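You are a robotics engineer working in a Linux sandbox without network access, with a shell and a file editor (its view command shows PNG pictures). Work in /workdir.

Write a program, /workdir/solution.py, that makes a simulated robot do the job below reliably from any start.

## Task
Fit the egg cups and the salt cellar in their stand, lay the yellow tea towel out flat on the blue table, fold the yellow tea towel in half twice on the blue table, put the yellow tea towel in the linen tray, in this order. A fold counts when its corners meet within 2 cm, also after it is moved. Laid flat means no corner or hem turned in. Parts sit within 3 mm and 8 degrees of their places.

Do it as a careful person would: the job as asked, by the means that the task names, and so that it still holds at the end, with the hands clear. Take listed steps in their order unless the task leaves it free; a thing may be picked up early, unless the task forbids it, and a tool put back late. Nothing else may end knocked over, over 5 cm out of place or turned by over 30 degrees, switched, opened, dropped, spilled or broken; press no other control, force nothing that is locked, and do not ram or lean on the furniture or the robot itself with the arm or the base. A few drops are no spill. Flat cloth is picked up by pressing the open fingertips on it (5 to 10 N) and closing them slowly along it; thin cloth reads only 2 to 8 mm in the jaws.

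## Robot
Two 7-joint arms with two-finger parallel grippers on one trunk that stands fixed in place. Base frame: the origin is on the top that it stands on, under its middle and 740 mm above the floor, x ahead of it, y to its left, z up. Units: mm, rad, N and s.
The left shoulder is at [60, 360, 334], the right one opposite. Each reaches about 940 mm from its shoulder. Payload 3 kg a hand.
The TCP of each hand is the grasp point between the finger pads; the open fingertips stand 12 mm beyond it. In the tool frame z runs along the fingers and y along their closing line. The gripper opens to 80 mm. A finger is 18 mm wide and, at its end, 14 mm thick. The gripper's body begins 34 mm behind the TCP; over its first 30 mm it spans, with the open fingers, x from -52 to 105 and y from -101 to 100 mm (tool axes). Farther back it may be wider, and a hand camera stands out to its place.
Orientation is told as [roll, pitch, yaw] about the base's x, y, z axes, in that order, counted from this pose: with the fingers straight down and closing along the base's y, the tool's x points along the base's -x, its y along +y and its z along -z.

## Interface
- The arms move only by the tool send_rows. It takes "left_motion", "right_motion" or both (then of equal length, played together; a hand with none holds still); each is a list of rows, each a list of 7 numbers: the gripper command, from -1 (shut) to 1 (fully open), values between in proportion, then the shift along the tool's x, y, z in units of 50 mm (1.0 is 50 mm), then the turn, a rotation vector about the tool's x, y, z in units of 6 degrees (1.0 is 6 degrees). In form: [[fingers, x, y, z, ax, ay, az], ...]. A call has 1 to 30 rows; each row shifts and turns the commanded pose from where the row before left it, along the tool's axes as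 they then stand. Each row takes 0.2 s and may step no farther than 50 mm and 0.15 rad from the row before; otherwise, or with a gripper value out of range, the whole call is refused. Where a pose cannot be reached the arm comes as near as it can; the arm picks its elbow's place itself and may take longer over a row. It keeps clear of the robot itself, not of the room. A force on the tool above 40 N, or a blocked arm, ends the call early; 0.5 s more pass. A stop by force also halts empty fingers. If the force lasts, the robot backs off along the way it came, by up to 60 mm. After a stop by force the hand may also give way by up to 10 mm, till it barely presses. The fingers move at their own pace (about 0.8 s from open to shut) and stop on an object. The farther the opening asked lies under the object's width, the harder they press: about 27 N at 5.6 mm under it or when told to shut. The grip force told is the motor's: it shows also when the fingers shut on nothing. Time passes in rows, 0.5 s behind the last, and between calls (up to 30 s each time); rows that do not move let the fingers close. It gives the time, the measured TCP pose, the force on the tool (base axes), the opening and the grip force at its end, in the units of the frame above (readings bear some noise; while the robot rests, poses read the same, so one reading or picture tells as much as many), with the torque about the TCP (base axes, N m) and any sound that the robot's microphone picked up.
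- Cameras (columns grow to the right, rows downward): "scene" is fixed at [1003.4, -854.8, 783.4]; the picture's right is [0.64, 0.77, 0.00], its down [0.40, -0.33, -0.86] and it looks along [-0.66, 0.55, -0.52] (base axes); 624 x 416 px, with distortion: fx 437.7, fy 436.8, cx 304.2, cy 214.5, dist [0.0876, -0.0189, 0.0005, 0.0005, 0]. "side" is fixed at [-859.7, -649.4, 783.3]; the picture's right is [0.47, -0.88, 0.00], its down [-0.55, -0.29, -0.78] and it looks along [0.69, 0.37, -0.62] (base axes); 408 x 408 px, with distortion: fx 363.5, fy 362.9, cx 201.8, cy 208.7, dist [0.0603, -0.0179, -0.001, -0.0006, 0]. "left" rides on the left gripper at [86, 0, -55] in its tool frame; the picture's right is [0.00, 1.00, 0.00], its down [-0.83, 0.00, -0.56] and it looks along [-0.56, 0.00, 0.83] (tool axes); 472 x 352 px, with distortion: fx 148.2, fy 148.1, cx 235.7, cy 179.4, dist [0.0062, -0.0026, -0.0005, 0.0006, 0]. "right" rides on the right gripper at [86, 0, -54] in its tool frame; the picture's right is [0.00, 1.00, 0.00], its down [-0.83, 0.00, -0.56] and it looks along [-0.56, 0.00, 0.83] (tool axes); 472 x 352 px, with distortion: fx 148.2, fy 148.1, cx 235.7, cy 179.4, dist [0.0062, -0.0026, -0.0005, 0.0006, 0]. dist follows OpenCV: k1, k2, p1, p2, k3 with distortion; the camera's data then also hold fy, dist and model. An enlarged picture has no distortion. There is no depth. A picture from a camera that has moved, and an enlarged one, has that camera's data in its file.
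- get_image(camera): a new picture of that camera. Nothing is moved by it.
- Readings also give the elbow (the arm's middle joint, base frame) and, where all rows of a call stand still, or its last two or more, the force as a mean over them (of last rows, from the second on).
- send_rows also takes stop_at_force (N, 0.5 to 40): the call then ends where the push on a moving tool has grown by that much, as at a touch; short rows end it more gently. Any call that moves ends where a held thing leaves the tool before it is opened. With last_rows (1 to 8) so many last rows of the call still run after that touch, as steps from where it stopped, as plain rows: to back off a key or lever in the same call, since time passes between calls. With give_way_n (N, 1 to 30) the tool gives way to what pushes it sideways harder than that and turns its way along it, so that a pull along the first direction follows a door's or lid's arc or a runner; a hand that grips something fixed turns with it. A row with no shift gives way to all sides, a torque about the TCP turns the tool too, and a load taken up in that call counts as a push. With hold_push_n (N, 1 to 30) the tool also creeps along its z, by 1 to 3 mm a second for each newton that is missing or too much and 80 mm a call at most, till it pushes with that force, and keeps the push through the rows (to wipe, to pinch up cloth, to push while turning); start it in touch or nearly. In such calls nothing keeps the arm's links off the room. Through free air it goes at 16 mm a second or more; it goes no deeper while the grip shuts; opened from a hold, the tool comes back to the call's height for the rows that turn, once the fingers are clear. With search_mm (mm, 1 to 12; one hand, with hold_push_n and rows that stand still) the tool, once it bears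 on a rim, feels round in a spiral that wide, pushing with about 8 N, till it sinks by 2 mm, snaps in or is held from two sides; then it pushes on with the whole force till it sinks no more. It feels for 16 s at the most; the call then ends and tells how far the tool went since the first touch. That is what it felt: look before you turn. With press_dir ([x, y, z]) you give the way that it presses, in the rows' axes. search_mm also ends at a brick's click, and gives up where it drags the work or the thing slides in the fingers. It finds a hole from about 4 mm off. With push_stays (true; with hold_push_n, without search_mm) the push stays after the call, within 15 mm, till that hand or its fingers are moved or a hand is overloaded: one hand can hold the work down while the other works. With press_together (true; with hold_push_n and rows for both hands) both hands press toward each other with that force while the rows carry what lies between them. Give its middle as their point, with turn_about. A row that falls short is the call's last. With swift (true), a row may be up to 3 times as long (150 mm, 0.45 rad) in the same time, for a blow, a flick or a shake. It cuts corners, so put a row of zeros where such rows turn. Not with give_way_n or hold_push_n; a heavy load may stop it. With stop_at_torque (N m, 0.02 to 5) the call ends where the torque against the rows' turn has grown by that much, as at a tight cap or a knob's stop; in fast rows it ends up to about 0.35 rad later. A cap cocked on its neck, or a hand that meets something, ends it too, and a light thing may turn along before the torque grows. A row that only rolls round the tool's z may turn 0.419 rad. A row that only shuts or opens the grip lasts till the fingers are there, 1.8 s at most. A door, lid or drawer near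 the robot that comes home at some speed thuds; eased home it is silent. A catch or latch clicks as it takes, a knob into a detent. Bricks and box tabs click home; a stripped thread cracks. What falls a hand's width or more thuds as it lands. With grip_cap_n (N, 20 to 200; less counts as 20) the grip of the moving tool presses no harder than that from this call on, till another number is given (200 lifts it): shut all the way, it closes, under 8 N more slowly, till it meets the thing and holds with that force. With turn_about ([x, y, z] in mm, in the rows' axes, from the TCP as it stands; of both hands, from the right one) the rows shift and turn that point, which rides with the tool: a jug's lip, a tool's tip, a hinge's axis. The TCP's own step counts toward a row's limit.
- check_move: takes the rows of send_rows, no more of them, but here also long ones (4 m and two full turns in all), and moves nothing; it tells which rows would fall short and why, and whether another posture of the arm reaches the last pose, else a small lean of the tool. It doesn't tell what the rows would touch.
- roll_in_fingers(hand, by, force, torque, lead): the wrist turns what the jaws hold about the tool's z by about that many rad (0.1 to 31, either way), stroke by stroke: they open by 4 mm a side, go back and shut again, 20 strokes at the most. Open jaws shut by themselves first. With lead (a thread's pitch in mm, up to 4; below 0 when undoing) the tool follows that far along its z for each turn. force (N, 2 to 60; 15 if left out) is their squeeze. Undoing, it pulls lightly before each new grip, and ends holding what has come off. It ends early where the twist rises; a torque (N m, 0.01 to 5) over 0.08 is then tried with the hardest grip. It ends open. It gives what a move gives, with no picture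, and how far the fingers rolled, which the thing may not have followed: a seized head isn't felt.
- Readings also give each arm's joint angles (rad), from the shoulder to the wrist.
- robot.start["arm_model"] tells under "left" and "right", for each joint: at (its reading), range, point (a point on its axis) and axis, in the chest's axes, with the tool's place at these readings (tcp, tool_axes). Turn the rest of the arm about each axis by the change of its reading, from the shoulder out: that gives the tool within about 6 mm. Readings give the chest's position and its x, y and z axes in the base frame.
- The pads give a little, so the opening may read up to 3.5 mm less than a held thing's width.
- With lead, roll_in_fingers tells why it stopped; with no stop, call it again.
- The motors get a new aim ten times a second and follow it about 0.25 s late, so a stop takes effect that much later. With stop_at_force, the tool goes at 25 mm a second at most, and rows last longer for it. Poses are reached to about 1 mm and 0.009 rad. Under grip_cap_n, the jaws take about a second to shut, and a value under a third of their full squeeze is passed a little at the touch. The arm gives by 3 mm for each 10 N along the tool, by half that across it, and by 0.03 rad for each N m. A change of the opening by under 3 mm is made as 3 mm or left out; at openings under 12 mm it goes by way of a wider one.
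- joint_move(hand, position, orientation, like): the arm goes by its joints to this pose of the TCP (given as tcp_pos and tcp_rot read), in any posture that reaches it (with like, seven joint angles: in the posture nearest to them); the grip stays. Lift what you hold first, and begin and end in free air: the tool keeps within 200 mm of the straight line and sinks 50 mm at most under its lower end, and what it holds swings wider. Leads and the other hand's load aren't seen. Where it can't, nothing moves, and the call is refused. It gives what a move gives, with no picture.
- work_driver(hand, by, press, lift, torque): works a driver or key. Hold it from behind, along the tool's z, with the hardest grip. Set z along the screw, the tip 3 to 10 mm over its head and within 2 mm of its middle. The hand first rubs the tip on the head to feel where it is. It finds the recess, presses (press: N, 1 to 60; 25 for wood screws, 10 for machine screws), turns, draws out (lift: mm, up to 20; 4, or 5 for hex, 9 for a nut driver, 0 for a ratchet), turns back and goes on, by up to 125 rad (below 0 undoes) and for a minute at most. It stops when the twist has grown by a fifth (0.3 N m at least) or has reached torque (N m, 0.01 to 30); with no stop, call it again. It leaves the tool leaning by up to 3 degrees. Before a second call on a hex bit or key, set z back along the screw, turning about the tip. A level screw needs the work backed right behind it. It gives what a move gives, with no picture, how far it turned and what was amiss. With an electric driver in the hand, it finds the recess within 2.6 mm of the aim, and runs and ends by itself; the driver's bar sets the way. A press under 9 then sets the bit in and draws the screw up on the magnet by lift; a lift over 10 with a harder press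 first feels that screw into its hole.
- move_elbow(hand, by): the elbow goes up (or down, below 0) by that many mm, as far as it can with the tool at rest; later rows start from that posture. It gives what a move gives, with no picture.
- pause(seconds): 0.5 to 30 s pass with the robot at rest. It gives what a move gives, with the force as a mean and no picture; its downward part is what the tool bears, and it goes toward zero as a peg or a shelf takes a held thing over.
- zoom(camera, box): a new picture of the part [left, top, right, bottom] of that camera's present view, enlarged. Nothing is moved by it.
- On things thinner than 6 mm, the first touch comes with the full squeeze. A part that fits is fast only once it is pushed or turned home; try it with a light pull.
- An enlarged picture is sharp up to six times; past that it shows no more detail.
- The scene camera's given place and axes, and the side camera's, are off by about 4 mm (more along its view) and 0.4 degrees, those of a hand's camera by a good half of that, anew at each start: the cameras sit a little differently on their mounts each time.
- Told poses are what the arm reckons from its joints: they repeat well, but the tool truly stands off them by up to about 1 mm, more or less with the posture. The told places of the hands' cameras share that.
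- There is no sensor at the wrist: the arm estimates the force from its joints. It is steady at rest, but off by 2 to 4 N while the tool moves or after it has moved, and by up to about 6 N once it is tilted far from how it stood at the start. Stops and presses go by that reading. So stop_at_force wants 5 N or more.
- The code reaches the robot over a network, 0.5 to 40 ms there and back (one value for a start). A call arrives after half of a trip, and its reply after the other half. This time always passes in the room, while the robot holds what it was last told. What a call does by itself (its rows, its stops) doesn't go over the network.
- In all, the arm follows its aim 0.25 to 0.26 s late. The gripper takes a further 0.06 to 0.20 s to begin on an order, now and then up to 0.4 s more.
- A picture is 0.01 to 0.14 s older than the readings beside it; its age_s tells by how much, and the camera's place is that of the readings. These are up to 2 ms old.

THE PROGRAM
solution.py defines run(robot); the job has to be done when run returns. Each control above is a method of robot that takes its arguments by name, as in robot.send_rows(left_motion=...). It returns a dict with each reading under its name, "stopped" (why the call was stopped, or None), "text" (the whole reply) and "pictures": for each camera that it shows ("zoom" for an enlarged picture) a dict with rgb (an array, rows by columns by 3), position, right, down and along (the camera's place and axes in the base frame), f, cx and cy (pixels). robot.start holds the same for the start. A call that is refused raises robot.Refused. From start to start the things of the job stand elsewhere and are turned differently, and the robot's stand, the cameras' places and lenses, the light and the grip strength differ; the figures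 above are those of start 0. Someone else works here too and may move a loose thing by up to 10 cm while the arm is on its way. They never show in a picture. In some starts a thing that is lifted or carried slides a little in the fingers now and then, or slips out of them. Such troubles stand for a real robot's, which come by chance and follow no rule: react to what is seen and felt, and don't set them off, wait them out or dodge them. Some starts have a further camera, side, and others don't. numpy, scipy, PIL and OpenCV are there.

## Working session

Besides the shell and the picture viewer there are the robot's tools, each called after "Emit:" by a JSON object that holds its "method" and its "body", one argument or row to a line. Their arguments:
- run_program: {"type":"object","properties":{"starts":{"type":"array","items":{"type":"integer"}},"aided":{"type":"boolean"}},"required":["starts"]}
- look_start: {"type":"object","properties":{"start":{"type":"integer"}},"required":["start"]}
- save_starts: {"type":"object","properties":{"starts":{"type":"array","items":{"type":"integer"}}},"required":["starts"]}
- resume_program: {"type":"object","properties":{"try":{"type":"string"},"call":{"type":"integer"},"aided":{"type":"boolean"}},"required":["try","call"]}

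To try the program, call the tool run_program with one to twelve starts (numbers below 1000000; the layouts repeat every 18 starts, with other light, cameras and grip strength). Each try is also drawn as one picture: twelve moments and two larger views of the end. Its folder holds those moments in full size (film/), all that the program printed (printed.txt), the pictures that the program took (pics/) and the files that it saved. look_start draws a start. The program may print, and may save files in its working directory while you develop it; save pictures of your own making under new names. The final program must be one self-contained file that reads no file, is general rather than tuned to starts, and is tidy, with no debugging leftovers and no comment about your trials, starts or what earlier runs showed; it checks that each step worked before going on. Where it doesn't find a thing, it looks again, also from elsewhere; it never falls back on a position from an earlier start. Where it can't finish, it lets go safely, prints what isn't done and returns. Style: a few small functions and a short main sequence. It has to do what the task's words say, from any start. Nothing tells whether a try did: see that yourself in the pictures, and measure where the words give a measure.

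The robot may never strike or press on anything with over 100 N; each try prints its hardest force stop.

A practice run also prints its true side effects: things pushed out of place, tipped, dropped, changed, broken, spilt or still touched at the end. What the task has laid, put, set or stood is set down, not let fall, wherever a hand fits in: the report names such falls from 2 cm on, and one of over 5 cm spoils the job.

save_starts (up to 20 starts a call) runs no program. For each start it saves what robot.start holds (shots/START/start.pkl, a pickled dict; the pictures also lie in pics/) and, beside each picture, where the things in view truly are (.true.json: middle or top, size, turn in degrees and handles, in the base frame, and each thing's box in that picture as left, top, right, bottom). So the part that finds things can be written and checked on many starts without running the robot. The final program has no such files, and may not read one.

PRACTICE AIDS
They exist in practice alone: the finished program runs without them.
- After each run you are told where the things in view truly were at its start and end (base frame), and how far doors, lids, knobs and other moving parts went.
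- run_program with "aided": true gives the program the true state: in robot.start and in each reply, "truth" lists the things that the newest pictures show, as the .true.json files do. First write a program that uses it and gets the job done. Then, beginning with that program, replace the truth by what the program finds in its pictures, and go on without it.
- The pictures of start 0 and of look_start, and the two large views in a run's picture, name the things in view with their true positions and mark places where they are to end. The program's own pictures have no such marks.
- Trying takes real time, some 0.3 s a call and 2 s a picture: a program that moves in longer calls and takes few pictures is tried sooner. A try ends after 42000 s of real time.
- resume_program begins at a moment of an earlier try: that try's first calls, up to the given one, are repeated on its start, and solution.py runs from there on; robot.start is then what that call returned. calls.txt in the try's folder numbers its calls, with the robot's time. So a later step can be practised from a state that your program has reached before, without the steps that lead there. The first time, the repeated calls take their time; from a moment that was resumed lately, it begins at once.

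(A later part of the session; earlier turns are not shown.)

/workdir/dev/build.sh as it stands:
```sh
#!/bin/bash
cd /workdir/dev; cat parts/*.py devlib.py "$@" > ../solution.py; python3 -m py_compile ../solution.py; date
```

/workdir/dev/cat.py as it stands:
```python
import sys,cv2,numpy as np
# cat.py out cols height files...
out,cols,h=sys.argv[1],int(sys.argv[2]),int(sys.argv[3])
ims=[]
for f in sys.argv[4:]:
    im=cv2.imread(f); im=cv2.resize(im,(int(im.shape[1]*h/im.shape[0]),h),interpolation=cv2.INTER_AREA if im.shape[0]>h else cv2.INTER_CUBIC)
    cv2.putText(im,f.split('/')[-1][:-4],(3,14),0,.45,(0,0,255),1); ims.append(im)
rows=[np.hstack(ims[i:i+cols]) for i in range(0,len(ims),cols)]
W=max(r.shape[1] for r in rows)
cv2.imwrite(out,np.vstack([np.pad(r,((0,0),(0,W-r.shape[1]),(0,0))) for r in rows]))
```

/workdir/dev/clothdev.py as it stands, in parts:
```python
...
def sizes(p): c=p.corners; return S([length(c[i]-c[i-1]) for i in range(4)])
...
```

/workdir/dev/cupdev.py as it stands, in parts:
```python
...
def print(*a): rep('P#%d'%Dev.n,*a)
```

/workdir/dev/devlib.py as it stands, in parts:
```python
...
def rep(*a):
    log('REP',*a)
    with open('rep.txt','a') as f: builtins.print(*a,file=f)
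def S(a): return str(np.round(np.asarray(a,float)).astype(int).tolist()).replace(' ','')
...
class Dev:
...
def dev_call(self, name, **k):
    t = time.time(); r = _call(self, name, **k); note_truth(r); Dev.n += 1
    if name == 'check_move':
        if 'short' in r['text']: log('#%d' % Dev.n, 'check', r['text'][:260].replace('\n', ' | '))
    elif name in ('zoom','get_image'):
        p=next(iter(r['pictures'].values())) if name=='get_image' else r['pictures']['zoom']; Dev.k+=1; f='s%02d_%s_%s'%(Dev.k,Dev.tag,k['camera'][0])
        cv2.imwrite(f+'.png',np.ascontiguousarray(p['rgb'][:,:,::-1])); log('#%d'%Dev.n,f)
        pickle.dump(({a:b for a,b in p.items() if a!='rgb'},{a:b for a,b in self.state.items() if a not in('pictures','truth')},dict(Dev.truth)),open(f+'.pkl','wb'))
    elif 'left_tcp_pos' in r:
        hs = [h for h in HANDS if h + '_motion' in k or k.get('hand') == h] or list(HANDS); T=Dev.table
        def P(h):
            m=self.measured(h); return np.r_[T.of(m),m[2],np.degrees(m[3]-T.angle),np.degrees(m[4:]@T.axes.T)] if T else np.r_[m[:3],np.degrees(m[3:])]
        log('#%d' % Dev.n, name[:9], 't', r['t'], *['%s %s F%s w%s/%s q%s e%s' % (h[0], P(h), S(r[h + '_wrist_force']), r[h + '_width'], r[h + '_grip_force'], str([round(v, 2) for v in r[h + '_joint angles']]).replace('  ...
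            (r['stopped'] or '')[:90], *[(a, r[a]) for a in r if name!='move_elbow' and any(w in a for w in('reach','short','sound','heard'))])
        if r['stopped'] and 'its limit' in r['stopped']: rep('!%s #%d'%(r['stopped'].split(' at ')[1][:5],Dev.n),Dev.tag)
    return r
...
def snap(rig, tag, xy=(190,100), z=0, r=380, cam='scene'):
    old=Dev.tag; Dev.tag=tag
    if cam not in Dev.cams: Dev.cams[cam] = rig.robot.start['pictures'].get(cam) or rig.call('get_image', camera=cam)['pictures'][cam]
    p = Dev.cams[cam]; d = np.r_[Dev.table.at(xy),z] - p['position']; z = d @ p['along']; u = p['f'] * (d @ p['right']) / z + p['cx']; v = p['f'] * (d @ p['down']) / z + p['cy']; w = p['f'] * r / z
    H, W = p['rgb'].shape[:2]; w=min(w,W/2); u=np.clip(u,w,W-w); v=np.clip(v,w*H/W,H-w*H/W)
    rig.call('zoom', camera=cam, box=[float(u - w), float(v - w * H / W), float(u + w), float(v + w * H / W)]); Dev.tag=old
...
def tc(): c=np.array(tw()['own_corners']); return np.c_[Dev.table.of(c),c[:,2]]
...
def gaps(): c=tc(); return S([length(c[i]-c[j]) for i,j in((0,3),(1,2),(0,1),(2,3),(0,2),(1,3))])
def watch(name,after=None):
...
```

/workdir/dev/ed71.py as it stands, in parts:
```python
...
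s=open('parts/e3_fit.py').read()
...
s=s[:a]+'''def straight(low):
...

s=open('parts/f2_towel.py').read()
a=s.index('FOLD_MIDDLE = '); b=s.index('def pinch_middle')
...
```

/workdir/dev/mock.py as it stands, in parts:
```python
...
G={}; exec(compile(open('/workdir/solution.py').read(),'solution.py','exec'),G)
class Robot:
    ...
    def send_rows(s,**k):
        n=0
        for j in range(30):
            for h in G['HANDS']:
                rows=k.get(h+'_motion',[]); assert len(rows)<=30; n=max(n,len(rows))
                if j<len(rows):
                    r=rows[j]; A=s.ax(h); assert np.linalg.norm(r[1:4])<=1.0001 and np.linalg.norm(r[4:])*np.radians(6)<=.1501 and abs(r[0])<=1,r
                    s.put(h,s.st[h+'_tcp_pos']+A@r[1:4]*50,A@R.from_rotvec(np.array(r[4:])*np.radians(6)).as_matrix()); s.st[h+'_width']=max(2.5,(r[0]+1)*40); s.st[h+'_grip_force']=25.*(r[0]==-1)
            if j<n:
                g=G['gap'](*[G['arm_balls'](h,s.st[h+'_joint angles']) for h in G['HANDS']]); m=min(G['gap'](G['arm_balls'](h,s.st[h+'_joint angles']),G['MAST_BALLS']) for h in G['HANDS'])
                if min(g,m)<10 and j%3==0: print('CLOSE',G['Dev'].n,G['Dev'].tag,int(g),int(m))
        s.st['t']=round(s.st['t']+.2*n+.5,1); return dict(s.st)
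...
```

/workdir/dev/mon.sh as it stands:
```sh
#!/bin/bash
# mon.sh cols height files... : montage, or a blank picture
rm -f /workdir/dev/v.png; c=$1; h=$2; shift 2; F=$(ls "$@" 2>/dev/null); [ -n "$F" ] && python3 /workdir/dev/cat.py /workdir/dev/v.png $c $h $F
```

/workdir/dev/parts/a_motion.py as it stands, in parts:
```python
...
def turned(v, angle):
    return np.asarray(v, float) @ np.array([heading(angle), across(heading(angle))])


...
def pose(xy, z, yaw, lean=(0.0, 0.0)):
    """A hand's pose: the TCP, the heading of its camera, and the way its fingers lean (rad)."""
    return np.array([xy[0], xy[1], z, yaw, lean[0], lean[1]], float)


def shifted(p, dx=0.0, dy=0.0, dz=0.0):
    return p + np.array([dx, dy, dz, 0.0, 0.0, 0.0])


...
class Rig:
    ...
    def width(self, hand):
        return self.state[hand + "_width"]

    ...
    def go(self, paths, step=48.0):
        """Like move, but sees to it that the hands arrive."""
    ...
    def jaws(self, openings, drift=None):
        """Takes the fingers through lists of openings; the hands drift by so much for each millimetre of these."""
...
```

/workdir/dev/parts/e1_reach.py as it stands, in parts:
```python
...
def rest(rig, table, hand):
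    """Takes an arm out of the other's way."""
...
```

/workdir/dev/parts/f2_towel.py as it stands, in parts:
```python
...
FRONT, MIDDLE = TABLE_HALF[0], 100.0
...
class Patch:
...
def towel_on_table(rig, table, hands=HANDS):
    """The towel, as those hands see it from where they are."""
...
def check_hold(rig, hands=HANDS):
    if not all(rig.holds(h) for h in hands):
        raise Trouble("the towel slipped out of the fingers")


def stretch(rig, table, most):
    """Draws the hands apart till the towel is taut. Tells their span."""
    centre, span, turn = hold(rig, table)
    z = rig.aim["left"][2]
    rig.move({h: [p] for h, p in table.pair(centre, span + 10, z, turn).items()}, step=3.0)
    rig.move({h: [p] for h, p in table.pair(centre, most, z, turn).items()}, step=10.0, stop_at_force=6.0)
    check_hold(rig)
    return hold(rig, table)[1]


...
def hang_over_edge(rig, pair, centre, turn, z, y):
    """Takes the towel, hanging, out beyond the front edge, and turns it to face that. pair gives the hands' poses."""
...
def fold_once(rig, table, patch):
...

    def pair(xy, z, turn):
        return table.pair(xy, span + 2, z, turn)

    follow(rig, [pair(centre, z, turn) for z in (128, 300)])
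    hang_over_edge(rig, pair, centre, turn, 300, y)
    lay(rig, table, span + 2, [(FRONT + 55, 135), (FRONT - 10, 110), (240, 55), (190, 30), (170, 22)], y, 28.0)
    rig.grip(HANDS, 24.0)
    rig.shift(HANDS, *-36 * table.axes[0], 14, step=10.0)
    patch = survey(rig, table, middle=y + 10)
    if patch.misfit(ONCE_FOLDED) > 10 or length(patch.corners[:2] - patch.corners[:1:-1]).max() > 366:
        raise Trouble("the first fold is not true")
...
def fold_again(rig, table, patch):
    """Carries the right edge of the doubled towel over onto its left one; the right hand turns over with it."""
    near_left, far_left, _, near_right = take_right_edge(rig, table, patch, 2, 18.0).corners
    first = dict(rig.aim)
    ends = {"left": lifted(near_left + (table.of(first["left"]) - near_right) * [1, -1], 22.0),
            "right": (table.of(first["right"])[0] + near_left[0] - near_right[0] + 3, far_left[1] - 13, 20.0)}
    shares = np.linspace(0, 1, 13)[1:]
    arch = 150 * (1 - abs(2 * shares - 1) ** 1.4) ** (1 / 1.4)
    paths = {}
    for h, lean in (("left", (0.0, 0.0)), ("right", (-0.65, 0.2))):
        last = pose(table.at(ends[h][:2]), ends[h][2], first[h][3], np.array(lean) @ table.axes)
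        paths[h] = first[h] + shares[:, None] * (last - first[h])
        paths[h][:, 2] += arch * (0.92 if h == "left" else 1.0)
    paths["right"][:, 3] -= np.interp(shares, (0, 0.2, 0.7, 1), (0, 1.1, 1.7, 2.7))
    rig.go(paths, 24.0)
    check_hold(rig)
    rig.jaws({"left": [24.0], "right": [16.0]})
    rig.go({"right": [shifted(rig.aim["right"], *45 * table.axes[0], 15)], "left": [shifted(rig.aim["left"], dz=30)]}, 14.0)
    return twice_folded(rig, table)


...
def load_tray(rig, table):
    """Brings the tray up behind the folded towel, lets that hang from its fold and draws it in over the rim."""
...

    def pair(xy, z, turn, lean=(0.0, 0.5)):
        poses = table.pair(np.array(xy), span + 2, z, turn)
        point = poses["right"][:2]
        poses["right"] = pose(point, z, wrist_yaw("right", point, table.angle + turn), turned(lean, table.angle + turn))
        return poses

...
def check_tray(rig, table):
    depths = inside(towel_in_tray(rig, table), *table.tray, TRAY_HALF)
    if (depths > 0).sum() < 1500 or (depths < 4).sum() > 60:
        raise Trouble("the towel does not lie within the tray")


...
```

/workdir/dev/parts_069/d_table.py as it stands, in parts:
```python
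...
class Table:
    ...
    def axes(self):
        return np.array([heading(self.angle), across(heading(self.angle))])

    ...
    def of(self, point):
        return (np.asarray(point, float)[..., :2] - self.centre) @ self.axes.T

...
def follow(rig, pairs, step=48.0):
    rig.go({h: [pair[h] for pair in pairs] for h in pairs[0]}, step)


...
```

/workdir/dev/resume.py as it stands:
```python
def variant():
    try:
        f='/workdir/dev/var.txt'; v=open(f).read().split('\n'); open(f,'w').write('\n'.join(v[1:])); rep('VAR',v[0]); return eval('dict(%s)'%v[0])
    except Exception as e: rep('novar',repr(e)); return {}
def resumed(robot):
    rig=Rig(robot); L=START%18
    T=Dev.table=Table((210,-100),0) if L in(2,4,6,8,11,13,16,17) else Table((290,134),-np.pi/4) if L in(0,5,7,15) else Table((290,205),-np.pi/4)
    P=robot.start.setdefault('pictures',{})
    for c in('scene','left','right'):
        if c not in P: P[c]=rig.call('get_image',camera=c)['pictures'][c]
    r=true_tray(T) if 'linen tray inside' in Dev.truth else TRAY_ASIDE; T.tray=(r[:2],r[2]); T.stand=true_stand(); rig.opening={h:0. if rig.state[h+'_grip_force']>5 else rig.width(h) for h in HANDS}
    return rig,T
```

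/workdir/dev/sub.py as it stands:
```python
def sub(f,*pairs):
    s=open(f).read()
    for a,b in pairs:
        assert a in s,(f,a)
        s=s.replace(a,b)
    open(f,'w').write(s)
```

```bash
cd /workdir/dev; python3 - <<'E'
from sub import sub
sub('mock.py',("print('CLOSE',G['Dev'].n,G['Dev'].tag,int(g),int(m))","""
                    a,b=[G['arm_balls'](h,s.st[h+'_joint angles']) for h in G['HANDS']]; D=np.linalg.norm(a[:,None,:3]-b[None,:,:3],axis=-1)-a[:,None,3]-b[None,:,3]; u,v=np.unravel_index(D.argmin(),D.shape)
                    print('CLOSE',G['Dev'].n,G['Dev'].tag,int(g),int(m),u,v,*[G['S'](np.r_[s.T.of(x),x[2]]) for x in(a[u],b[v],s.st['left_tcp_pos'],s.st['right_tcp_pos'])],np.round(s.st['left_joint angles'],1),np.round(s.st['right_joint angles'],1))"""))
E
for i in 2 5; do echo == $i; python3 mock.py $i 0 | grep CLOSE | cut -c1-250; done; grep -n '^#16[2-6]' /tmp/mock_start5/log.txt | cut -c1-330;  grep '^#6[6-9]\|^#7[0-9]' ../runs/069*/log.txt | cut -c1-330
```

```text
== 2
CLOSE 115 fold_again 5 210 13 9 [178,130,356] [244,113,420] [178,130,114] [442,149,111] [1.0 0.2 -0.2 2.5 0.1 0.5 0.7] [0.8 0.9 -0.4 1.3 0.4 1.1 1.5]
CLOSE 116 fold_again -12 221 13 10 [179,139,380] [246,148,403] [179,139,138] [429,135,138] [0.9 0.1 -0.2 2.5 0.0 0.5 0.7] [0.9 0.7 -0.4 1.6 0.3 0.9 1.4]
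CLOSE 116 fold_again -9 239 13 10 [181,166,406] [212,106,435] [181,166,164] [392,95,164] [1.0 -0.0 -0.3 2.6 -0.0 0.6 0.4] [0.9 0.5 -0.4 1.8 0.2 0.8 1.0]
CLOSE 164 load_tray 3 32 13 11 [-55,159,268] [-48,55,260] [-55,202,30] [-54,-3,30] [1.1 0.2 0.0 2.9 -0.4 0.2 -0.0] [1.9 0.2 -0.7 2.9 1.5 0.5 -0.2]
CLOSE 165 load_tray 3 32 13 11 [-55,159,268] [-48,55,260] [-55,202,30] [-54,-3,30] [1.1 0.2 0.0 2.9 -0.4 0.2 -0.0] [1.9 0.2 -0.7 2.9 1.5 0.5 -0.2]
CLOSE 166 load_tray 8 33 13 11 [-55,159,281] [-54,49,274] [-55,202,43] [-54,-3,43] [1.1 0.1 0.1 3.0 -0.3 0.3 -0.1] [2.0 0.2 -0.7 2.9 1.4 0.5 -0.1]
== 5
CLOSE 164 load_tray -7 226 10 11 [264,14,309] [332,-26,331] [434,213,119] [434,8,119] [0.8 1.0 -0.3 1.2 -0.3 0.9 -1.6] [0.5 0.4 -0.1 2.3 1.0 0.2 0.2]
CLOSE 164 load_tray -15 226 10 11 [256,34,309] [311,-16,301] [408,213,86] [408,8,86] [0.7 1.0 -0.2 1.3 -0.2 0.8 -1.6] [0.5 0.4 -0.0 2.3 1.2 0.1 0.1]
CLOSE 164 load_tray 5 225 11 11 [178,123,273] [152,13,285] [221,214,58] [221,8,58] [0.4 0.6 0.0 2.0 0.1 0.6 -2.1] [0.8 0.5 0.1 2.2 1.9 -0.1 -0.2]
CLOSE 165 load_tray -8 225 11 11 [137,121,283] [118,25,297] [176,214,68] [176,8,68] [0.3 0.5 0.0 2.2 0.1 0.5 -2.1] [0.6 0.5 0.4 2.1 2.0 -0.3 -0.3]
CLOSE 165 load_tray -29 215 11 11 [91,120,295] [94,44,312] [125,214,80] [125,8,80] [0.3 0.3 0.1 2.4 0.1 0.5 -2.1] [0.5 0.6 0.6 2.0 2.1 -0.4 -0.5]
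CLOSE 165 load_tray -40 186 11 11 [50,118,298] [69,56,315] [76,214,83] [75,8,83] [0.2 0.2 0.0 2.5 0.1 0.4 -2.2] [0.5 0.7 0.7 2.0 2.2 -0.5 -0.6]
CLOSE 165 load_tray -49 161 11 11 [10,116,290] [40,69,304] [26,214,75] [25,8,75] [0.2 0.2 0.0 2.7 0.2 0.3 -2.3] [0.5 0.8 0.8 1.9 2.3 -0.5 -0.6]
CLOSE 165 load_tray -51 145 11 11 [-25,115,277] [20,82,284] [-18,214,62] [-19,8,62] [0.1 0.2 0.1 2.8 0.2 0.3 -2.4] [0.5 0.9 0.8 1.8 2.3 -0.5 -0.7]
CLOSE 165 load_tray -50 138 11 11 [-46,115,246] [6,90,245] [-51,214,30] [-51,8,30] [0.0 0.3 0.1 2.8 0.3 0.1 -2.5] [0.6 1.0 0.8 1.7 2.4 -0.5 -0.7]
CLOSE 166 load_tray -50 138 11 11 [-46,115,246] [6,90,245] [-51,214,30] [-51,8,30] [0.0 0.3 0.1 2.8 0.3 0.1 -2.5] [0.6 1.0 0.8 1.7 2.4 -0.5 -0.7]
CLOSE 167 load_tray -47 137 11 11 [-47,115,258] [8,91,257] [-51,214,43] [-51,8,43] [0.0 0.2 0.1 2.8 0.2 0.2 -2.5] [0.6 1.0 0.8 1.7 2.4 -0.5 -0.7]
CLOSE 167 load_tray -34 140 11 11 [-52,115,296] [17,92,291] [-51,214,80] [-51,8,80] [0.0 0.1 0.1 2.8 0.2 0.3 -2.4] [0.5 0.9 0.8 1.7 2.5 -0.6 -0.8]
221:#162 send_rows t 197.1 r [393.6 18.0 13.4 90.0 -45.8 -0.0] F[0,0,0] w2.5/25.0 q[np.float64(0.28),np.float64(0.85),np.float64(-0.06),np.float64(1.69),np.float64(0.75),np.float64(1.23),np.float64(-1.05)] e[342,-285,481] 
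222:#163 send_rows t 199.2 l [169.0 96.0 225.0 -2.3 4.6 -0.2] F[0,0,0] w2.5/25.0 q[np.float64(1.02),np.float64(-0.0),np.float64(-0.44),np.float64(2.4),np.float64(0.03),np.float64(0.67),np.float64(-0.27)] e[128,316,650] r [374.6 88.0 225.0 87.7 -28.6 1.1] F[0,0,0] w2.5/25.0 q[np.float64(0.43),np.float64(0.48),np.float64(-0.09),np
224:#164 send_rows t 203.3 l [430.0 208.9 225.0 -90.0 8.8 2.5] F[0,0,0] w2.5/25.0 q[np.float64(0.57),np.float64(0.79),np.float64(-0.09),np.float64(1.2),np.float64(0.08),np.float64(0.99),np.float64(-1.89)] e[303,214,497] r [430.0 3.1 225.0 0.0 -0.0 28.6] F[0,0,0] w2.5/25.0 q[np.float64(0.61),np.float64(0.12),np.float64(-0.24),np.
225:#165 send_rows t 207.2 l [190.0 208.9 60.0 -90.0 -0.0 -4.6] F[0,0,0] w2.5/25.0 q[np.float64(0.35),np.float64(0.51),np.float64(0.03),np.float64(2.14),np.float64(0.12),np.float64(0.52),np.float64(-2.08)] e[271,280,570] r [190.0 3.1 60.0 0.0 -0.0 22.9] F[0,0,0] w2.5/25.0 q[np.float64(0.83),np.float64(0.51),np.float64(0.13),np.f
226:#166 send_rows t 210.9 l [-55.0 208.9 30.0 -90.0 -0.0 -4.6] F[0,0,0] w2.5/25.0 q[np.float64(0.01),np.float64(0.26),np.float64(0.12),np.float64(2.81),np.float64(0.26),np.float64(0.13),np.float64(-2.48)] e[220,348,618] r [-55.0 3.1 30.0 0.0 -20.1 8.6] F[0,0,0] w2.5/25.0 q[np.float64(0.56),np.float64(1.01),np.float64(0.82),np.f
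#66 send_rows t 653.9 r [391.8 51.8 15.5 90.0 -46.0 0.0] F[-3,4,8] w5.0/31.0 q[0.22,0.9,0.04,1.59,0.69,1.22,-0.97] e[350,-291,467] 
#67 send_rows t 656.0 l [175.7 113.6 226.3 1.9 5.0 -0.0] F[5,-6,-2] w3.0/13.2 q[0.36,0.0,0.19,2.39,0.03,0.67,-0.22] e[131,316,650] r [371.3 119.6 225.6 92.1 -28.7 -1.0] F[-3,3,-1] w4.6/30.9 q[0.38,0.56,0.0,1.54,0.47,1.3,-0.63] e[282,-271,557] 
#68 send_rows t 660.2 l [429.7 164.7 226.3 -90.3 4.1 0.7] F[-1,-4,-1] w3.0/13.3 q[0.39,0.8,0.26,1.19,-0.21,1.11,-1.7] e[312,232,497] r [429.6 -33.3 225.5 -0.1 0.1 29.2] F[4,2,1] w4.6/30.9 q[0.46,0.02,-0.1,2.48,0.87,0.27,0.35] e[143,-328,648] 
#69 s14_lhang_s
#70 send_rows t 664.8 l [191.0 165.8 59.8 -90.2 -0.0 -4.7] F[3,-4,-3] w3.0/13.1 q[-0.59,0.87,1.01,2.15,-1.0,0.78,-1.28] e[323,453,504] r [188.2 -32.7 60.3 -0.1 -0.0 23.2] F[4,3,1] w4.6/31.0 q[1.0,0.45,-0.06,2.25,2.34,-0.06,-0.61] e[178,-184,583] 
#71 s15_lover_s
#72 send_rows t 668.6 l [-55.1 166.5 31.9 -90.4 0.1 -4.6] F[1,-7,6] w3.0/13.4 q[-1.16,0.56,0.99,2.78,-1.34,0.43,-1.27] e[205,523,577] r [-57.1 -32.7 30.8 -0.1 0.2 20.7] F[6,2,4] w5.0/31.2 q[1.41,0.71,0.06,1.9,2.29,-0.35,-0.13] e[99,-94,519] 
#73 send_rows t 670.5 l [-55.1 166.1 33.7 -90.5 0.1 -4.6] F[3,-2,-1] w24.1/0.1 q[-1.17,0.56,1.0,2.78,-1.33,0.43,-1.27] e[204,521,579] r [-57.4 -32.6 31.5 -0.1 0.3 21.2] F[0,-2,-1] w17.5/0.0 q[1.43,0.71,0.04,1.91,2.29,-0.34,-0.11] e[94,-93,520] 
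#74 send_rows t 673.9 l [-56.5 167.0 129.5 -90.0 0.1 -4.7] F[4,-2,-1] w24.1/0.1 q[-1.92,0.52,1.87,2.91,-0.8,0.62,-1.63] e[89,513,621] r [-57.6 -34.1 129.0 -0.1 0.0 20.1] F[0,-1,-1] w17.5/0.1 q[1.16,0.54,0.31,1.9,2.4,-0.55,-0.34] e[128,-139,564] 
#75 s16_loaded_s
```

```bash
cd /workdir/dev; python3 - <<'E'
from sub import sub
s=open('parts/f2_towel.py').read()
a=s.index('    def pair(xy, z, turn, lean=(0.0, 0.5)):'); b=s.index('    check_hold(rig)\n    rig.jaws({"left": [24.0], "right": [18.0]})')
s=s[:a]+'''    def pair(xy, z, turn):
        poses = table.pair(np.array(xy), span - 4, z, turn)
        return {**poses, "right": table.pose("right", table.of(poses["right"]), z, turn, True)}

    follow(rig, [pair(centre + (-20, 70), 225, turn)], 30.0)
    hang_over_edge(rig, pair, centre + (-20, 70), turn, 225, middle[1] - 4)
    follow(rig, [pair((x, middle[1] - 4), z, 0.0) for x, z in ((FRONT + 55, 93), (FRONT - 10, 75), (270, 55), (190, 60))], 28.0)
    follow(rig, [pair(middle + turned((-4.0, inward), angle), z, angle - np.pi / 2)
                 for inward, z in ((-145, 75), (-80, 85), (20, 70), (52, 45), (63, 30))], 20.0)
'''+s[b:]
open('parts/f2_towel.py','w').write(s)
sub('parts/f2_towel.py',('''    rig.go({"right": [shifted(rig.aim["right"], *45 * table.axes[0], 15)], "left": [shifted(rig.aim["left"], dz=30)]}, 14.0)
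''','''    away = np.r_[45 * table.axes[0], 15.0, 0.0, 0.25 * table.axes[0]]
    rig.go({"right": [rig.aim["right"] + away], "left": [shifted(rig.aim["left"], dz=30)]}, 14.0)
    rest(rig, table, "left")
'''))
sub('devlib.py',("str([round(v, 2) for v","str([round(float(v), 2) for v"))
E
./build.sh cupdev.py clothdev.py m1.py; for i in 2 5 3 7 13 6; do echo == $i; python3 mock.py $i 30 | grep -v '^p\|^F#\|^sv\|^cam\|^ramp\|^FOLD\|^tray' | cut -c1-200;  grep -B12 -A0 'loaded_s' /tmp/mock_start$i/log.txt | grep '^#.* l .* r ' | tail -5 | head -3 | cut -c1-330 | sed 's/F\[0,0,0\] w[0-9./]* //g'; done
```

```text
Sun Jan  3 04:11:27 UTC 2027
== 2
[152,464,0]
y -10
CLOSE 164 load_tray -16 228 13 10 [158,80,441] [215,69,476] [175,82,199] [375,75,199] [0.9 0.0 -0.0 2.4 -0.1 0.7 0.9] [0.6 0.4 -0.0 1.8 0.1 1.0 -1.0]
CLOSE 165 hang_over_edge -22 229 13 10 [158,106,466] [189,60,491] [177,103,225] [372,71,225] [1.0 -0.1 -0.2 2.5 -0.1 0.7 0.7] [0.6 0.3 -0.1 1.9 0.0 0.9 -0.9]
CLOSE 167 load_tray -1 227 11 11 [340,145,411] [322,40,406] [430,201,199] [431,2,199] [1.2 0.6 -0.8 1.9 0.6 0.9 -1.5] [0.6 0.4 -0.2 1.9 0.1 0.9 0.4]
CLOSE 167 load_tray -6 227 11 11 [347,138,332] [322,40,326] [430,201,119] [431,2,119] [1.1 0.7 -0.8 1.9 0.7 0.8 -1.6] [0.5 0.5 -0.1 1.9 0.1 0.7 0.4]
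CLOSE 167 load_tray -5 225 11 11 [306,135,294] [277,37,288] [387,201,81] [387,1,81] [1.1 0.7 -0.7 2.0 0.8 0.7 -1.7] [0.5 0.5 -0.1 2.0 0.1 0.6 0.4]
CLOSE 167 load_tray 0 207 11 11 [237,135,278] [207,32,272] [318,201,65] [318,1,65] [1.2 0.6 -0.6 2.2 0.8 0.5 -1.7] [0.6 0.4 -0.1 2.3 0.1 0.4 0.4]
t 221.0
#166 send_rows t 200.6 l [430.0 205.9 225.0 -90.0 -0.0 -4.6] q[1.17,0.52,-0.87,1.85,0.57,0.98,-1.52] e[197,196,581] r [430.0 6.1 225.0 0.0 -0.0 -0.0] q[0.59,0.38,-0.18,1.84,0.08,0.93,0.36] e[229,-265,597] 
#168 send_rows t 204.1 l [190.0 205.9 60.0 -90.0 -0.0 -4.6] q[1.37,0.34,-0.59,2.58,0.87,0.32,-1.59] e[139,202,608] r [190.0 6.1 60.0 0.0 -0.0 -0.0] q[0.72,0.27,-0.06,2.62,0.06,0.26,0.61] e[185,-256,617] 
#169 send_rows t 207.8 l [-55.0 205.9 30.0 -90.0 -0.0 9.2] q[1.76,0.2,-0.41,2.95,0.27,0.17,-0.48] e[66,220,629] r [-55.0 6.1 30.0 0.0 -3.2 -8.6] q[1.36,0.17,-0.1,2.95,0.14,0.18,1.12] e[96,-229,631] 
== 5
[122,357,-14]
y -9.123742070065816
CLOSE 166 load_tray -11 227 14 25 [429,126,275] [434,73,239] [434,210,119] [434,11,119] [0.6 1.0 0.0 1.2 -0.6 1.0 -1.4] [0.6 0.4 -0.3 2.1 0.2 0.6 1.0]
CLOSE 166 load_tray 0 226 11 11 [314,79,259] [297,-23,293] [408,210,86] [408,11,86] [0.5 1.0 0.1 1.3 -0.5 0.9 -1.5] [0.7 0.5 -0.3 2.1 0.2 0.5 1.0]
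CLOSE 167 load_tray 7 138 11 13 [-43,115,277] [-19,11,304] [-18,211,62] [-19,11,62] [-0.2 0.2 0.4 2.8 -0.0 0.3 -2.2] [1.3 0.5 -0.2 2.2 0.2 0.5 1.8]
CLOSE 167 load_tray 7 118 11 13 [-75,115,245] [-51,11,272] [-51,211,30] [-51,11,30] [-0.2 0.3 0.3 2.8 -0.1 0.1 -2.2] [1.4 0.6 -0.1 2.1 0.2 0.5 1.9]
CLOSE 168 load_tray 7 118 11 13 [-75,115,245] [-51,11,272] [-51,211,30] [-51,11,30] [-0.2 0.3 0.3 2.8 -0.1 0.1 -2.2] [1.4 0.6 -0.1 2.1 0.2 0.5 1.9]
CLOSE 169 load_tray 6 120 11 13 [-72,114,258] [-51,11,285] [-51,211,43] [-51,11,43] [-0.3 0.2 0.3 2.8 -0.0 0.2 -2.3] [1.4 0.6 -0.2 2.1 0.2 0.5 1.9]
CLOSE 169 load_tray 2 129 11 13 [-57,112,296] [-51,11,322] [-51,211,80] [-51,11,80] [-0.3 0.1 0.4 2.9 0.1 0.3 -2.4] [1.4 0.5 -0.2 2.1 0.2 0.5 1.9]
CLOSE 169 load_tray 2 143 11 13 [-46,112,333] [-51,11,360] [-51,211,118] [-51,11,118] [-0.4 -0.1 0.6 2.9 0.3 0.4 -2.5] [1.4 0.4 -0.2 2.1 0.1 0.6 1.9]
t 224.0
#166 send_rows t 203.2 l [430.0 205.9 225.0 -90.0 8.8 2.5] q[0.31,0.81,0.3,1.2,-0.26,1.0,-1.73] e[322,250,494] r [430.0 6.1 225.0 -0.0 -0.0 -0.0] q[0.74,0.23,-0.41,2.08,0.12,0.85,1.04] e[191,-285,624] 
#167 send_rows t 207.1 l [190.0 205.9 60.0 -90.0 -0.0 -4.6] q[0.0,0.54,0.36,2.14,-0.22,0.53,-1.84] e[289,331,565] r [190.0 6.1 60.0 -0.0 -0.0 -0.0] q[1.01,0.44,-0.21,2.3,0.22,0.42,1.4] e[185,-193,585] 
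#168 send_rows t 210.8 l [-55.0 205.9 30.0 -90.0 -0.0 -4.6] q[-0.21,0.27,0.26,2.82,-0.09,0.12,-2.23] e[222,373,618] r [-55.0 6.1 30.0 -0.0 -0.0 -0.0] q[1.37,0.61,-0.15,2.09,0.19,0.45,1.87] e[120,-120,547] 
== 3
[51,373,-5]
y -10
CLOSE 168 load_tray 9 141 11 13 [96,104,295] [125,-1,322] [125,199,80] [125,-1,80] [-0.0 0.3 0.2 2.5 0.0 0.4 -2.2] [1.4 0.5 -0.4 2.1 0.4 0.6 1.5]
CLOSE 168 load_tray 5 122 11 13 [57,102,298] [76,-1,324] [76,199,82] [76,-1,82] [-0.1 0.2 0.2 2.6 0.0 0.4 -2.3] [1.5 0.5 -0.4 2.1 0.4 0.6 1.6]
CLOSE 168 load_tray 3 103 11 13 [18,101,291] [26,-1,317] [26,199,75] [26,-1,75] [-0.2 0.2 0.2 2.7 0.1 0.3 -2.4] [1.5 0.6 -0.4 2.0 0.4 0.6 1.7]
CLOSE 168 load_tray 2 84 11 13 [-13,101,277] [-18,-1,304] [-18,199,62] [-18,-1,62] [-0.2 0.1 0.2 2.8 0.1 0.3 -2.5] [1.6 0.7 -0.4 1.9 0.4 0.6 1.8]
CLOSE 168 load_tray 4 67 11 13 [-35,101,245] [-50,-1,272] [-50,199,30] [-50,-1,30] [-0.2 0.2 0.1 2.8 0.1 0.1 -2.6] [1.6 0.8 -0.3 1.9 0.4 0.6 1.8]
CLOSE 169 load_tray 4 67 11 13 [-35,101,245] [-50,-1,272] [-50,199,30] [-50,-1,30] [-0.2 0.2 0.1 2.8 0.1 0.1 -2.6] [1.6 0.8 -0.3 1.9 0.4 0.6 1.8]
CLOSE 170 load_tray 4 71 11 13 [-35,101,258] [-50,-1,284] [-50,199,42] [-50,-1,42] [-0.2 0.2 0.2 2.9 0.1 0.2 -2.6] [1.6 0.7 -0.3 1.9 0.4 0.6 1.8]
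CLOSE 170 load_tray 4 86 11 13 [-35,101,295] [-50,-1,322] [-50,199,80] [-50,-1,80] [-0.3 0.0 0.2 2.9 0.2 0.3 -2.6] [1.6 0.6 -0.3 1.9 0.3 0.7 1.9]
CLOSE 170 load_tray 3 102 0 11 [-208,-80,334] [-94,-108,324] [-50,199,117] [-50,-1,117] [-0.4 -0.1 0.3 2.9 0.2 0.4 -2.6] [1.5 0.6 -0.3 1.9 0.2 0.7 1.9]
t 224.2
#166 send_rows t 203.8 l [430.0 205.9 225.0 -90.0 0.0 -4.6] q[0.29,0.79,0.21,1.17,-0.08,1.22,-1.89] e[325,263,499] r [430.0 6.1 225.0 0.0 0.0 -0.0] q[0.99,0.31,-0.58,2.01,0.22,0.88,1.09] e[186,-249,614] 
#168 send_rows t 207.3 l [190.0 205.9 60.0 -90.0 0.0 -4.6] q[0.07,0.46,0.2,2.25,-0.04,0.48,-2.07] e[272,329,581] r [190.0 6.1 60.0 0.0 0.0 -0.0] q[1.27,0.55,-0.38,2.14,0.4,0.52,1.37] e[158,-149,564] 
#169 send_rows t 211.0 l [-55.0 205.9 30.0 -90.0 0.0 -4.6] q[-0.21,0.25,0.15,2.84,0.14,0.12,-2.57] e[215,381,620] r [-55.0 6.1 30.0 0.0 0.0 -0.0] q[1.57,0.75,-0.32,1.86,0.39,0.6,1.8] e[85,-87,512] 
== 7
[71,382,17]
y 32.08080051469534
CLOSE 168 load_tray -3 229 10 11 [266,51,422] [319,-16,406] [431,213,199] [431,13,199] [0.7 0.8 -0.2 1.2 0.0 1.0 -1.8] [1.0 0.3 -0.6 2.1 0.3 0.8 1.0]
CLOSE 168 load_tray -31 236 10 11 [264,12,310] [317,-6,326] [431,213,119] [431,13,119] [0.8 1.0 -0.4 1.2 -0.2 0.9 -1.6] [0.9 0.5 -0.5 2.1 0.4 0.7 0.9]
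CLOSE 168 load_tray -38 233 10 11 [256,29,309] [291,-6,293] [405,213,86] [405,13,86] [0.8 1.0 -0.3 1.3 -0.1 0.8 -1.7] [0.9 0.5 -0.5 2.1 0.4 0.6 0.9]
CLOSE 169 load_tray 7 153 11 13 [48,117,298] [72,14,325] [72,214,83] [72,14,83] [0.3 0.2 0.0 2.5 0.2 0.4 -2.2] [1.4 0.4 -0.4 2.3 0.3 0.5 1.6]
CLOSE 169 load_tray 4 133 11 13 [8,116,291] [22,14,317] [22,214,75] [22,14,75] [0.2 0.2 0.0 2.7 0.2 0.3 -2.3] [1.5 0.5 -0.3 2.2 0.3 0.5 1.7]
CLOSE 169 load_tray 2 113 11 13 [-26,115,277] [-22,14,304] [-22,214,62] [-22,14,62] [0.1 0.2 0.1 2.8 0.2 0.3 -2.4] [1.5 0.5 -0.3 2.1 0.3 0.5 1.7]
CLOSE 169 load_tray 2 95 11 13 [-47,115,246] [-54,14,272] [-54,214,30] [-54,14,30] [0.0 0.3 0.1 2.8 0.3 0.1 -2.5] [1.5 0.6 -0.3 2.1 0.3 0.5 1.8]
CLOSE 170 load_tray 2 95 11 13 [-47,115,246] [-54,14,272] [-54,214,30] [-54,14,30] [0.0 0.3 0.1 2.8 0.3 0.1 -2.5] [1.5 0.6 -0.3 2.1 0.3 0.5 1.8]
CLOSE 171 load_tray 2 100 11 13 [-49,115,258] [-54,14,285] [-54,214,42] [-54,14,43] [0.0 0.2 0.1 2.8 0.3 0.2 -2.5] [1.5 0.6 -0.3 2.1 0.3 0.5 1.8]
CLOSE 171 load_tray 2 113 11 13 [-54,115,296] [-54,14,322] [-54,214,80] [-54,14,80] [0.1 0.1 0.1 2.9 0.2 0.3 -2.4] [1.5 0.5 -0.3 2.1 0.3 0.6 1.8]
CLOSE 171 load_tray 6 131 11 13 [-75,117,333] [-54,14,360] [-54,214,118] [-54,14,118] [0.7 -0.1 -0.7 2.9 -0.0 0.4 -2.3] [1.5 0.4 -0.3 2.1 0.2 0.6 1.9]
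t 224.0
#167 send_rows t 203.2 l [430.0 205.9 225.0 -90.0 7.7 2.2] q[0.59,0.8,-0.13,1.19,0.11,1.02,-1.9] e[301,211,496] r [430.0 6.1 225.0 -0.0 -0.0 -0.0] q[0.98,0.27,-0.65,2.07,0.22,0.86,0.99] e[184,-265,621] 
#169 send_rows t 207.1 l [190.0 205.9 60.0 -90.0 0.0 -4.6] q[0.39,0.5,-0.01,2.15,0.16,0.52,-2.11] e[268,276,571] r [190.0 6.1 60.0 -0.0 -0.0 -0.0] q[1.24,0.48,-0.41,2.28,0.44,0.46,1.26] e[161,-169,579] 
#170 send_rows t 210.8 l [-55.0 205.9 30.0 -90.0 0.0 -4.6] q[0.01,0.26,0.12,2.81,0.27,0.13,-2.5] e[220,348,619] r [-55.0 6.1 30.0 -0.0 -0.0 -0.0] q[1.5,0.63,-0.27,2.07,0.34,0.48,1.77] e[98,-111,542] 
== 13
[153,344,-24]
y -10
CLOSE 164 load_tray -16 228 13 10 [157,74,441] [214,65,477] [174,76,199] [374,68,199] [1.0 0.0 -0.1 2.4 -0.1 0.7 0.9] [0.6 0.4 -0.1 1.9 0.1 1.0 -1.1]
CLOSE 165 hang_over_edge -24 230 13 10 [157,100,466] [189,57,492] [176,97,225] [371,64,225] [0.7 -0.0 0.2 2.4 -0.1 0.7 0.7] [0.7 0.3 -0.1 1.9 0.1 0.9 -0.9]
t 222.6
#166 send_rows t 202.2 l [430.0 205.9 225.0 -90.0 -0.0 -4.6] q[-0.18,0.45,0.66,1.87,-0.25,0.9,-0.99] e[261,346,591] r [430.0 6.1 225.0 0.0 0.0 -0.0] q[0.57,0.37,-0.17,1.86,0.08,0.92,0.36] e[228,-269,599] 
#168 send_rows t 205.7 l [190.0 205.9 60.0 -90.0 -0.0 -4.6] q[0.02,0.33,0.52,2.62,-0.44,0.22,-0.63] e[229,315,610] r [190.0 6.1 60.0 0.0 0.0 -0.0] q[0.7,0.26,-0.05,2.63,0.05,0.25,0.61] e[185,-259,618] 
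#169 send_rows t 209.4 l [-55.0 205.9 30.0 -90.0 -0.0 8.0] q[0.51,0.24,0.51,2.89,-0.87,0.25,0.31] e[165,254,625] r [-55.0 6.1 30.0 0.0 -3.6 -9.7] q[0.3,0.26,0.68,2.91,-0.78,0.29,1.75] e[180,-268,624] 
== 6
[137,436,7]
y -4.545031042500398
CLOSE 167 load_tray -15 228 13 10 [157,86,441] [214,72,476] [173,88,199] [374,81,199] [1.2 0.0 -0.3 2.4 -0.1 0.6 0.9] [0.6 0.4 -0.0 1.8 0.1 1.0 -1.0]
CLOSE 168 hang_over_edge -20 229 13 10 [157,112,466] [188,64,491] [175,109,225] [371,77,225] [1.2 -0.1 -0.4 2.5 -0.1 0.7 0.8] [0.6 0.3 -0.1 1.9 0.0 0.9 -0.9]
CLOSE 170 load_tray 8 227 11 11 [332,156,410] [320,40,406] [429,204,199] [430,4,199] [1.0 0.5 -0.6 1.9 0.4 0.9 -1.4] [0.5 0.4 -0.1 1.9 0.1 0.9 0.4]
CLOSE 170 load_tray 1 226 11 11 [338,148,331] [320,40,326] [429,204,119] [430,4,119] [0.9 0.6 -0.5 1.9 0.6 0.8 -1.5] [0.5 0.5 -0.1 1.9 0.1 0.7 0.4]
CLOSE 170 load_tray 2 227 11 11 [297,146,293] [276,37,288] [385,203,81] [386,4,81] [0.9 0.6 -0.5 2.0 0.6 0.6 -1.6] [0.5 0.5 -0.1 2.0 0.1 0.6 0.4]
CLOSE 170 load_tray 7 228 11 11 [228,145,277] [205,32,272] [316,203,65] [317,3,65] [1.0 0.5 -0.5 2.3 0.7 0.5 -1.6] [0.6 0.4 -0.1 2.3 0.1 0.4 0.4]
t 221.8
#169 send_rows t 201.4 l [430.0 205.9 225.0 -90.0 -0.0 -4.6] q[0.97,0.42,-0.62,1.88,0.4,0.92,-1.42] e[208,230,594] r [430.0 6.1 225.0 -0.0 -0.0 -0.0] q[0.56,0.38,-0.15,1.84,0.07,0.93,0.38] e[230,-268,597] 
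#171 send_rows t 204.9 l [190.0 205.9 60.0 -90.0 -0.0 -4.6] q[1.17,0.3,-0.41,2.61,0.72,0.27,-1.49] e[155,221,614] r [190.0 6.1 60.0 -0.0 -0.0 -0.0] q[0.71,0.27,-0.05,2.61,0.05,0.26,0.62] e[186,-256,617] 
#172 send_rows t 208.6 l [-55.0 205.9 30.0 -90.0 -0.0 10.3] q[1.36,0.17,-0.15,2.95,-0.19,0.19,-0.16] e[100,231,631] r [-55.0 6.1 30.0 -0.0 -2.8 -7.5] q[1.07,0.18,0.1,2.96,-0.18,0.15,1.34] e[118,-237,631] 
```

```bash
cd /workdir/dev; cat > e45.py <<'E'
def stack(): c=tc(); return 'G%d x%s y%s z%s'%(max(eval(gaps())),S(c[:,0]),S(c[:,1]),S(c[:,2]))
def print(*a): rep('P#%d'%Dev.n,*a)
watch('take_right_edge',lambda r,rig,*a: rep('grips',rig.width('left'),rig.width('right'),stack()))
watch('hang_over_edge',lambda r,rig,*a: (rep('hang',stack()),snap(rig,'lhang',(430,100),130,200)))
watch('twice_folded',lambda r,rig,*a: rep('F2',stack(),sizes(r)))
@guarded
def run(robot):
    rig,T=resumed(robot); rig.camera_error=dict(left=np.array([-4.2,.1]),right=np.array([1.7,1.]))
    fold_again(rig,T,towel_on_table(rig,T)); load_tray(rig,T); rep('LD',stack()); check_tray(rig,T)
E
./build.sh cupdev.py clothdev.py resume.py e45.py
```

```text
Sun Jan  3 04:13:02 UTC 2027
```

Emit:
{"method": "resume_program", "body": {
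  "try": "066_start115",
  "call": 338,
  "aided": true
}}

```text
start 115: the program ran to its end; ended at 731 s after 90 calls; force stops 0; side effects: none; picture: runs/070_start115/film.png
truly, at the start (base frame, mm): egg cup stand middle [238.0, -251.0, 8.0], turned -89.0 degrees; banded egg cup middle [-16.0, -155.0, 26.0], turned 48.0 degrees; banded egg cup middle [132.0, -134.0, 26.0], turned 50.0 degrees; banded egg cup middle [337.0, -92.0, 26.0], turned -60.0 degrees; banded egg cup middle [78.0, -209.0, 26.0], turned -65.0 degrees; blue salt cellar middle [414.0, -118.0, 35.0], turned 86.0 degrees; yellow tea towel middle [-417.0, -422.0, 23.0], its own corners [[-261.0, -449.0, 1.0], [-377.0, -443.0, 1.0], [-454.0, -329.0, 24.0], [-500.0, -543.0, 1.0]], 25% lying open; linen tray inside top [625.0, 361.0, 5.0], turned -117.0 degrees
truly, at the end (base frame, mm): egg cup stand middle [241.0, -248.0, 8.0], turned -89.0 degrees; banded egg cup middle [279.0, -207.0, 34.0], turned 3.0 degrees; banded egg cup middle [202.0, -289.0, 34.0], turned 171.0 degrees; banded egg cup middle [281.0, -288.0, 34.0], turned -150.0 degrees; banded egg cup middle [199.0, -208.0, 34.0], turned -50.0 degrees; blue salt cellar middle [241.0, -248.0, 43.0], turned 116.0 degrees; yellow tea towel middle [339.0, 186.0, 15.0], its own corners [[306.0, 54.0, 21.0], [300.0, 52.0, 23.0], [307.0, 49.0, 28.0], [307.0, 50.0, 15.0]], 21% lying open; blue table top [290.0, 134.0, 0.0], turned -135.0 degrees; linen tray inside top [369.0, 206.0, 5.0], turned -45.0 degrees; linen tray middle [369.0, 206.0, 15.0], turned 135.0 degrees
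```

```bash
cd /workdir/dev; cat ../runs/070_start115/rep.txt | cut -c1-170; ./mon.sh 3 300 $(ls ../runs/070_start115/s*lhang*.png ../runs/070_start115/s*loaded*.png; ls ../runs/070_start115/s*see_tray*.png | tail -1); grep '^#.* l .* r ' ../runs/070_start115/log.txt | tail -7 | cut -c1-300
```

```text
ptak l1.7/31
grips 1.7 4.6 G353 x[401,399,404,399] y[-148,200,195,-151] z[23,-17,-9,25]
sv#33 A0.21 [182,205,182,197] m6
F2 G10 x[402,396,401,402] y[215,217,214,220] z[-18,-26,-22,-21] [182,205,182,197]
tray #47 [6,107,90]
sv#51 A0.21 [182,205,181,197] m6
F2 G10 x[402,396,401,402] y[215,217,214,220] z[-18,-26,-22,-21] [182,205,181,197]
ptak l2.6/31
grips 2.6 6.3 G12 x[404,401,404,401] y[197,195,195,201] z[-17,-29,-25,-22]
hang G48 x[456,413,443,450] y[-34,-38,-55,-37] z[139,118,131,121]
LD G18 x[39,49,50,51] y[-44,-51,-51,-46] z[27,19,32,15]
#75 send_rows t 696.4 l [431.4 199.6 138.9 -90.1 2.4 17.7] F[-9,-9,-1] w2.6/30.9 q[0.06,1.15,0.93,1.14,-1.21,1.26,-1.31] e[365,276,417] r [429.7 15.3 122.9 0.2 0.3 0.8] F[10,9,0] w5.0/30.7 q[0.38,0.4,-0.02,2.12,0.02,0.61,1.12] e[246,-288,593]  ('left hand out of reach, approached as far as the arm c
#76 send_rows t 697.4 l [430.4 203.5 107.8 -89.9 0.6 22.4] F[-9,-8,2] w2.6/31.0 q[0.12,1.19,0.85,1.11,-1.26,1.26,-1.28] e[364,261,403] r [430.5 12.2 91.4 0.0 -0.1 0.6] F[7,8,-3] w7.9/31.0 q[0.37,0.46,-0.02,2.12,0.03,0.55,1.11] e[261,-284,580]  ('left hand out of reach, approached as far as the arm c
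#77 send_rows t 700.1 l [188.5 206.2 58.5 -90.3 -0.0 -2.2] F[-8,-14,-1] w2.6/31.6 q[-0.69,0.97,1.07,2.1,-1.14,0.89,-1.27] e[325,484,480] r [189.6 14.4 62.0 -0.2 -0.0 -0.5] F[12,10,0] w5.3/31.6 q[0.75,0.43,0.03,2.29,-0.02,0.43,1.59] e[210,-217,586] 
#78 send_rows t 703.9 l [-51.8 208.5 31.0 -90.5 -0.0 -2.1] F[-6,-12,10] w2.6/30.5 q[-1.31,0.72,1.08,2.7,-1.44,0.61,-1.29] e[191,572,546] r [-51.6 15.7 33.9 -0.6 -0.3 -0.4] F[9,12,1] w5.9/31.5 q[1.37,0.61,-0.15,2.07,0.2,0.48,1.86] e[121,-120,547] 
#79 send_rows t 704.6 l [-52.1 206.0 30.2 -90.3 -0.1 -4.5] F[-4,-10,8] w2.6/31.3 q[-1.33,0.74,1.08,2.7,-1.39,0.62,-1.34] e[189,577,541] r [-53.1 14.7 32.1 -0.6 -0.4 -0.3] F[9,10,5] w5.3/30.6 q[1.37,0.61,-0.15,2.08,0.21,0.47,1.86] e[121,-119,546] 
#80 send_rows t 711.5 l [-53.2 204.0 32.0 -90.3 -0.1 -4.8] F[4,-2,-2] w23.8/0.1 q[-1.33,0.74,1.09,2.71,-1.38,0.62,-1.35] e[187,577,543] r [-52.0 18.6 35.0 -0.7 -0.5 0.6] F[-1,0,0] w18.5/0.1 q[1.38,0.61,-0.15,2.08,0.2,0.46,1.87] e[120,-120,547] 
#81 send_rows t 713.6 l [-51.9 209.3 127.8 -89.7 -0.1 -4.2] F[3,-2,-1] w23.8/0.0 q[-1.77,0.7,1.64,2.79,-1.03,0.79,-1.56] e[101,572,579] r [-54.1 8.4 125.9 -0.0 0.1 -1.4] F[0,0,-1] w18.5/0.5 q[1.41,0.4,-0.19,2.12,0.14,0.66,1.91] e[107,-168,594] 
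```

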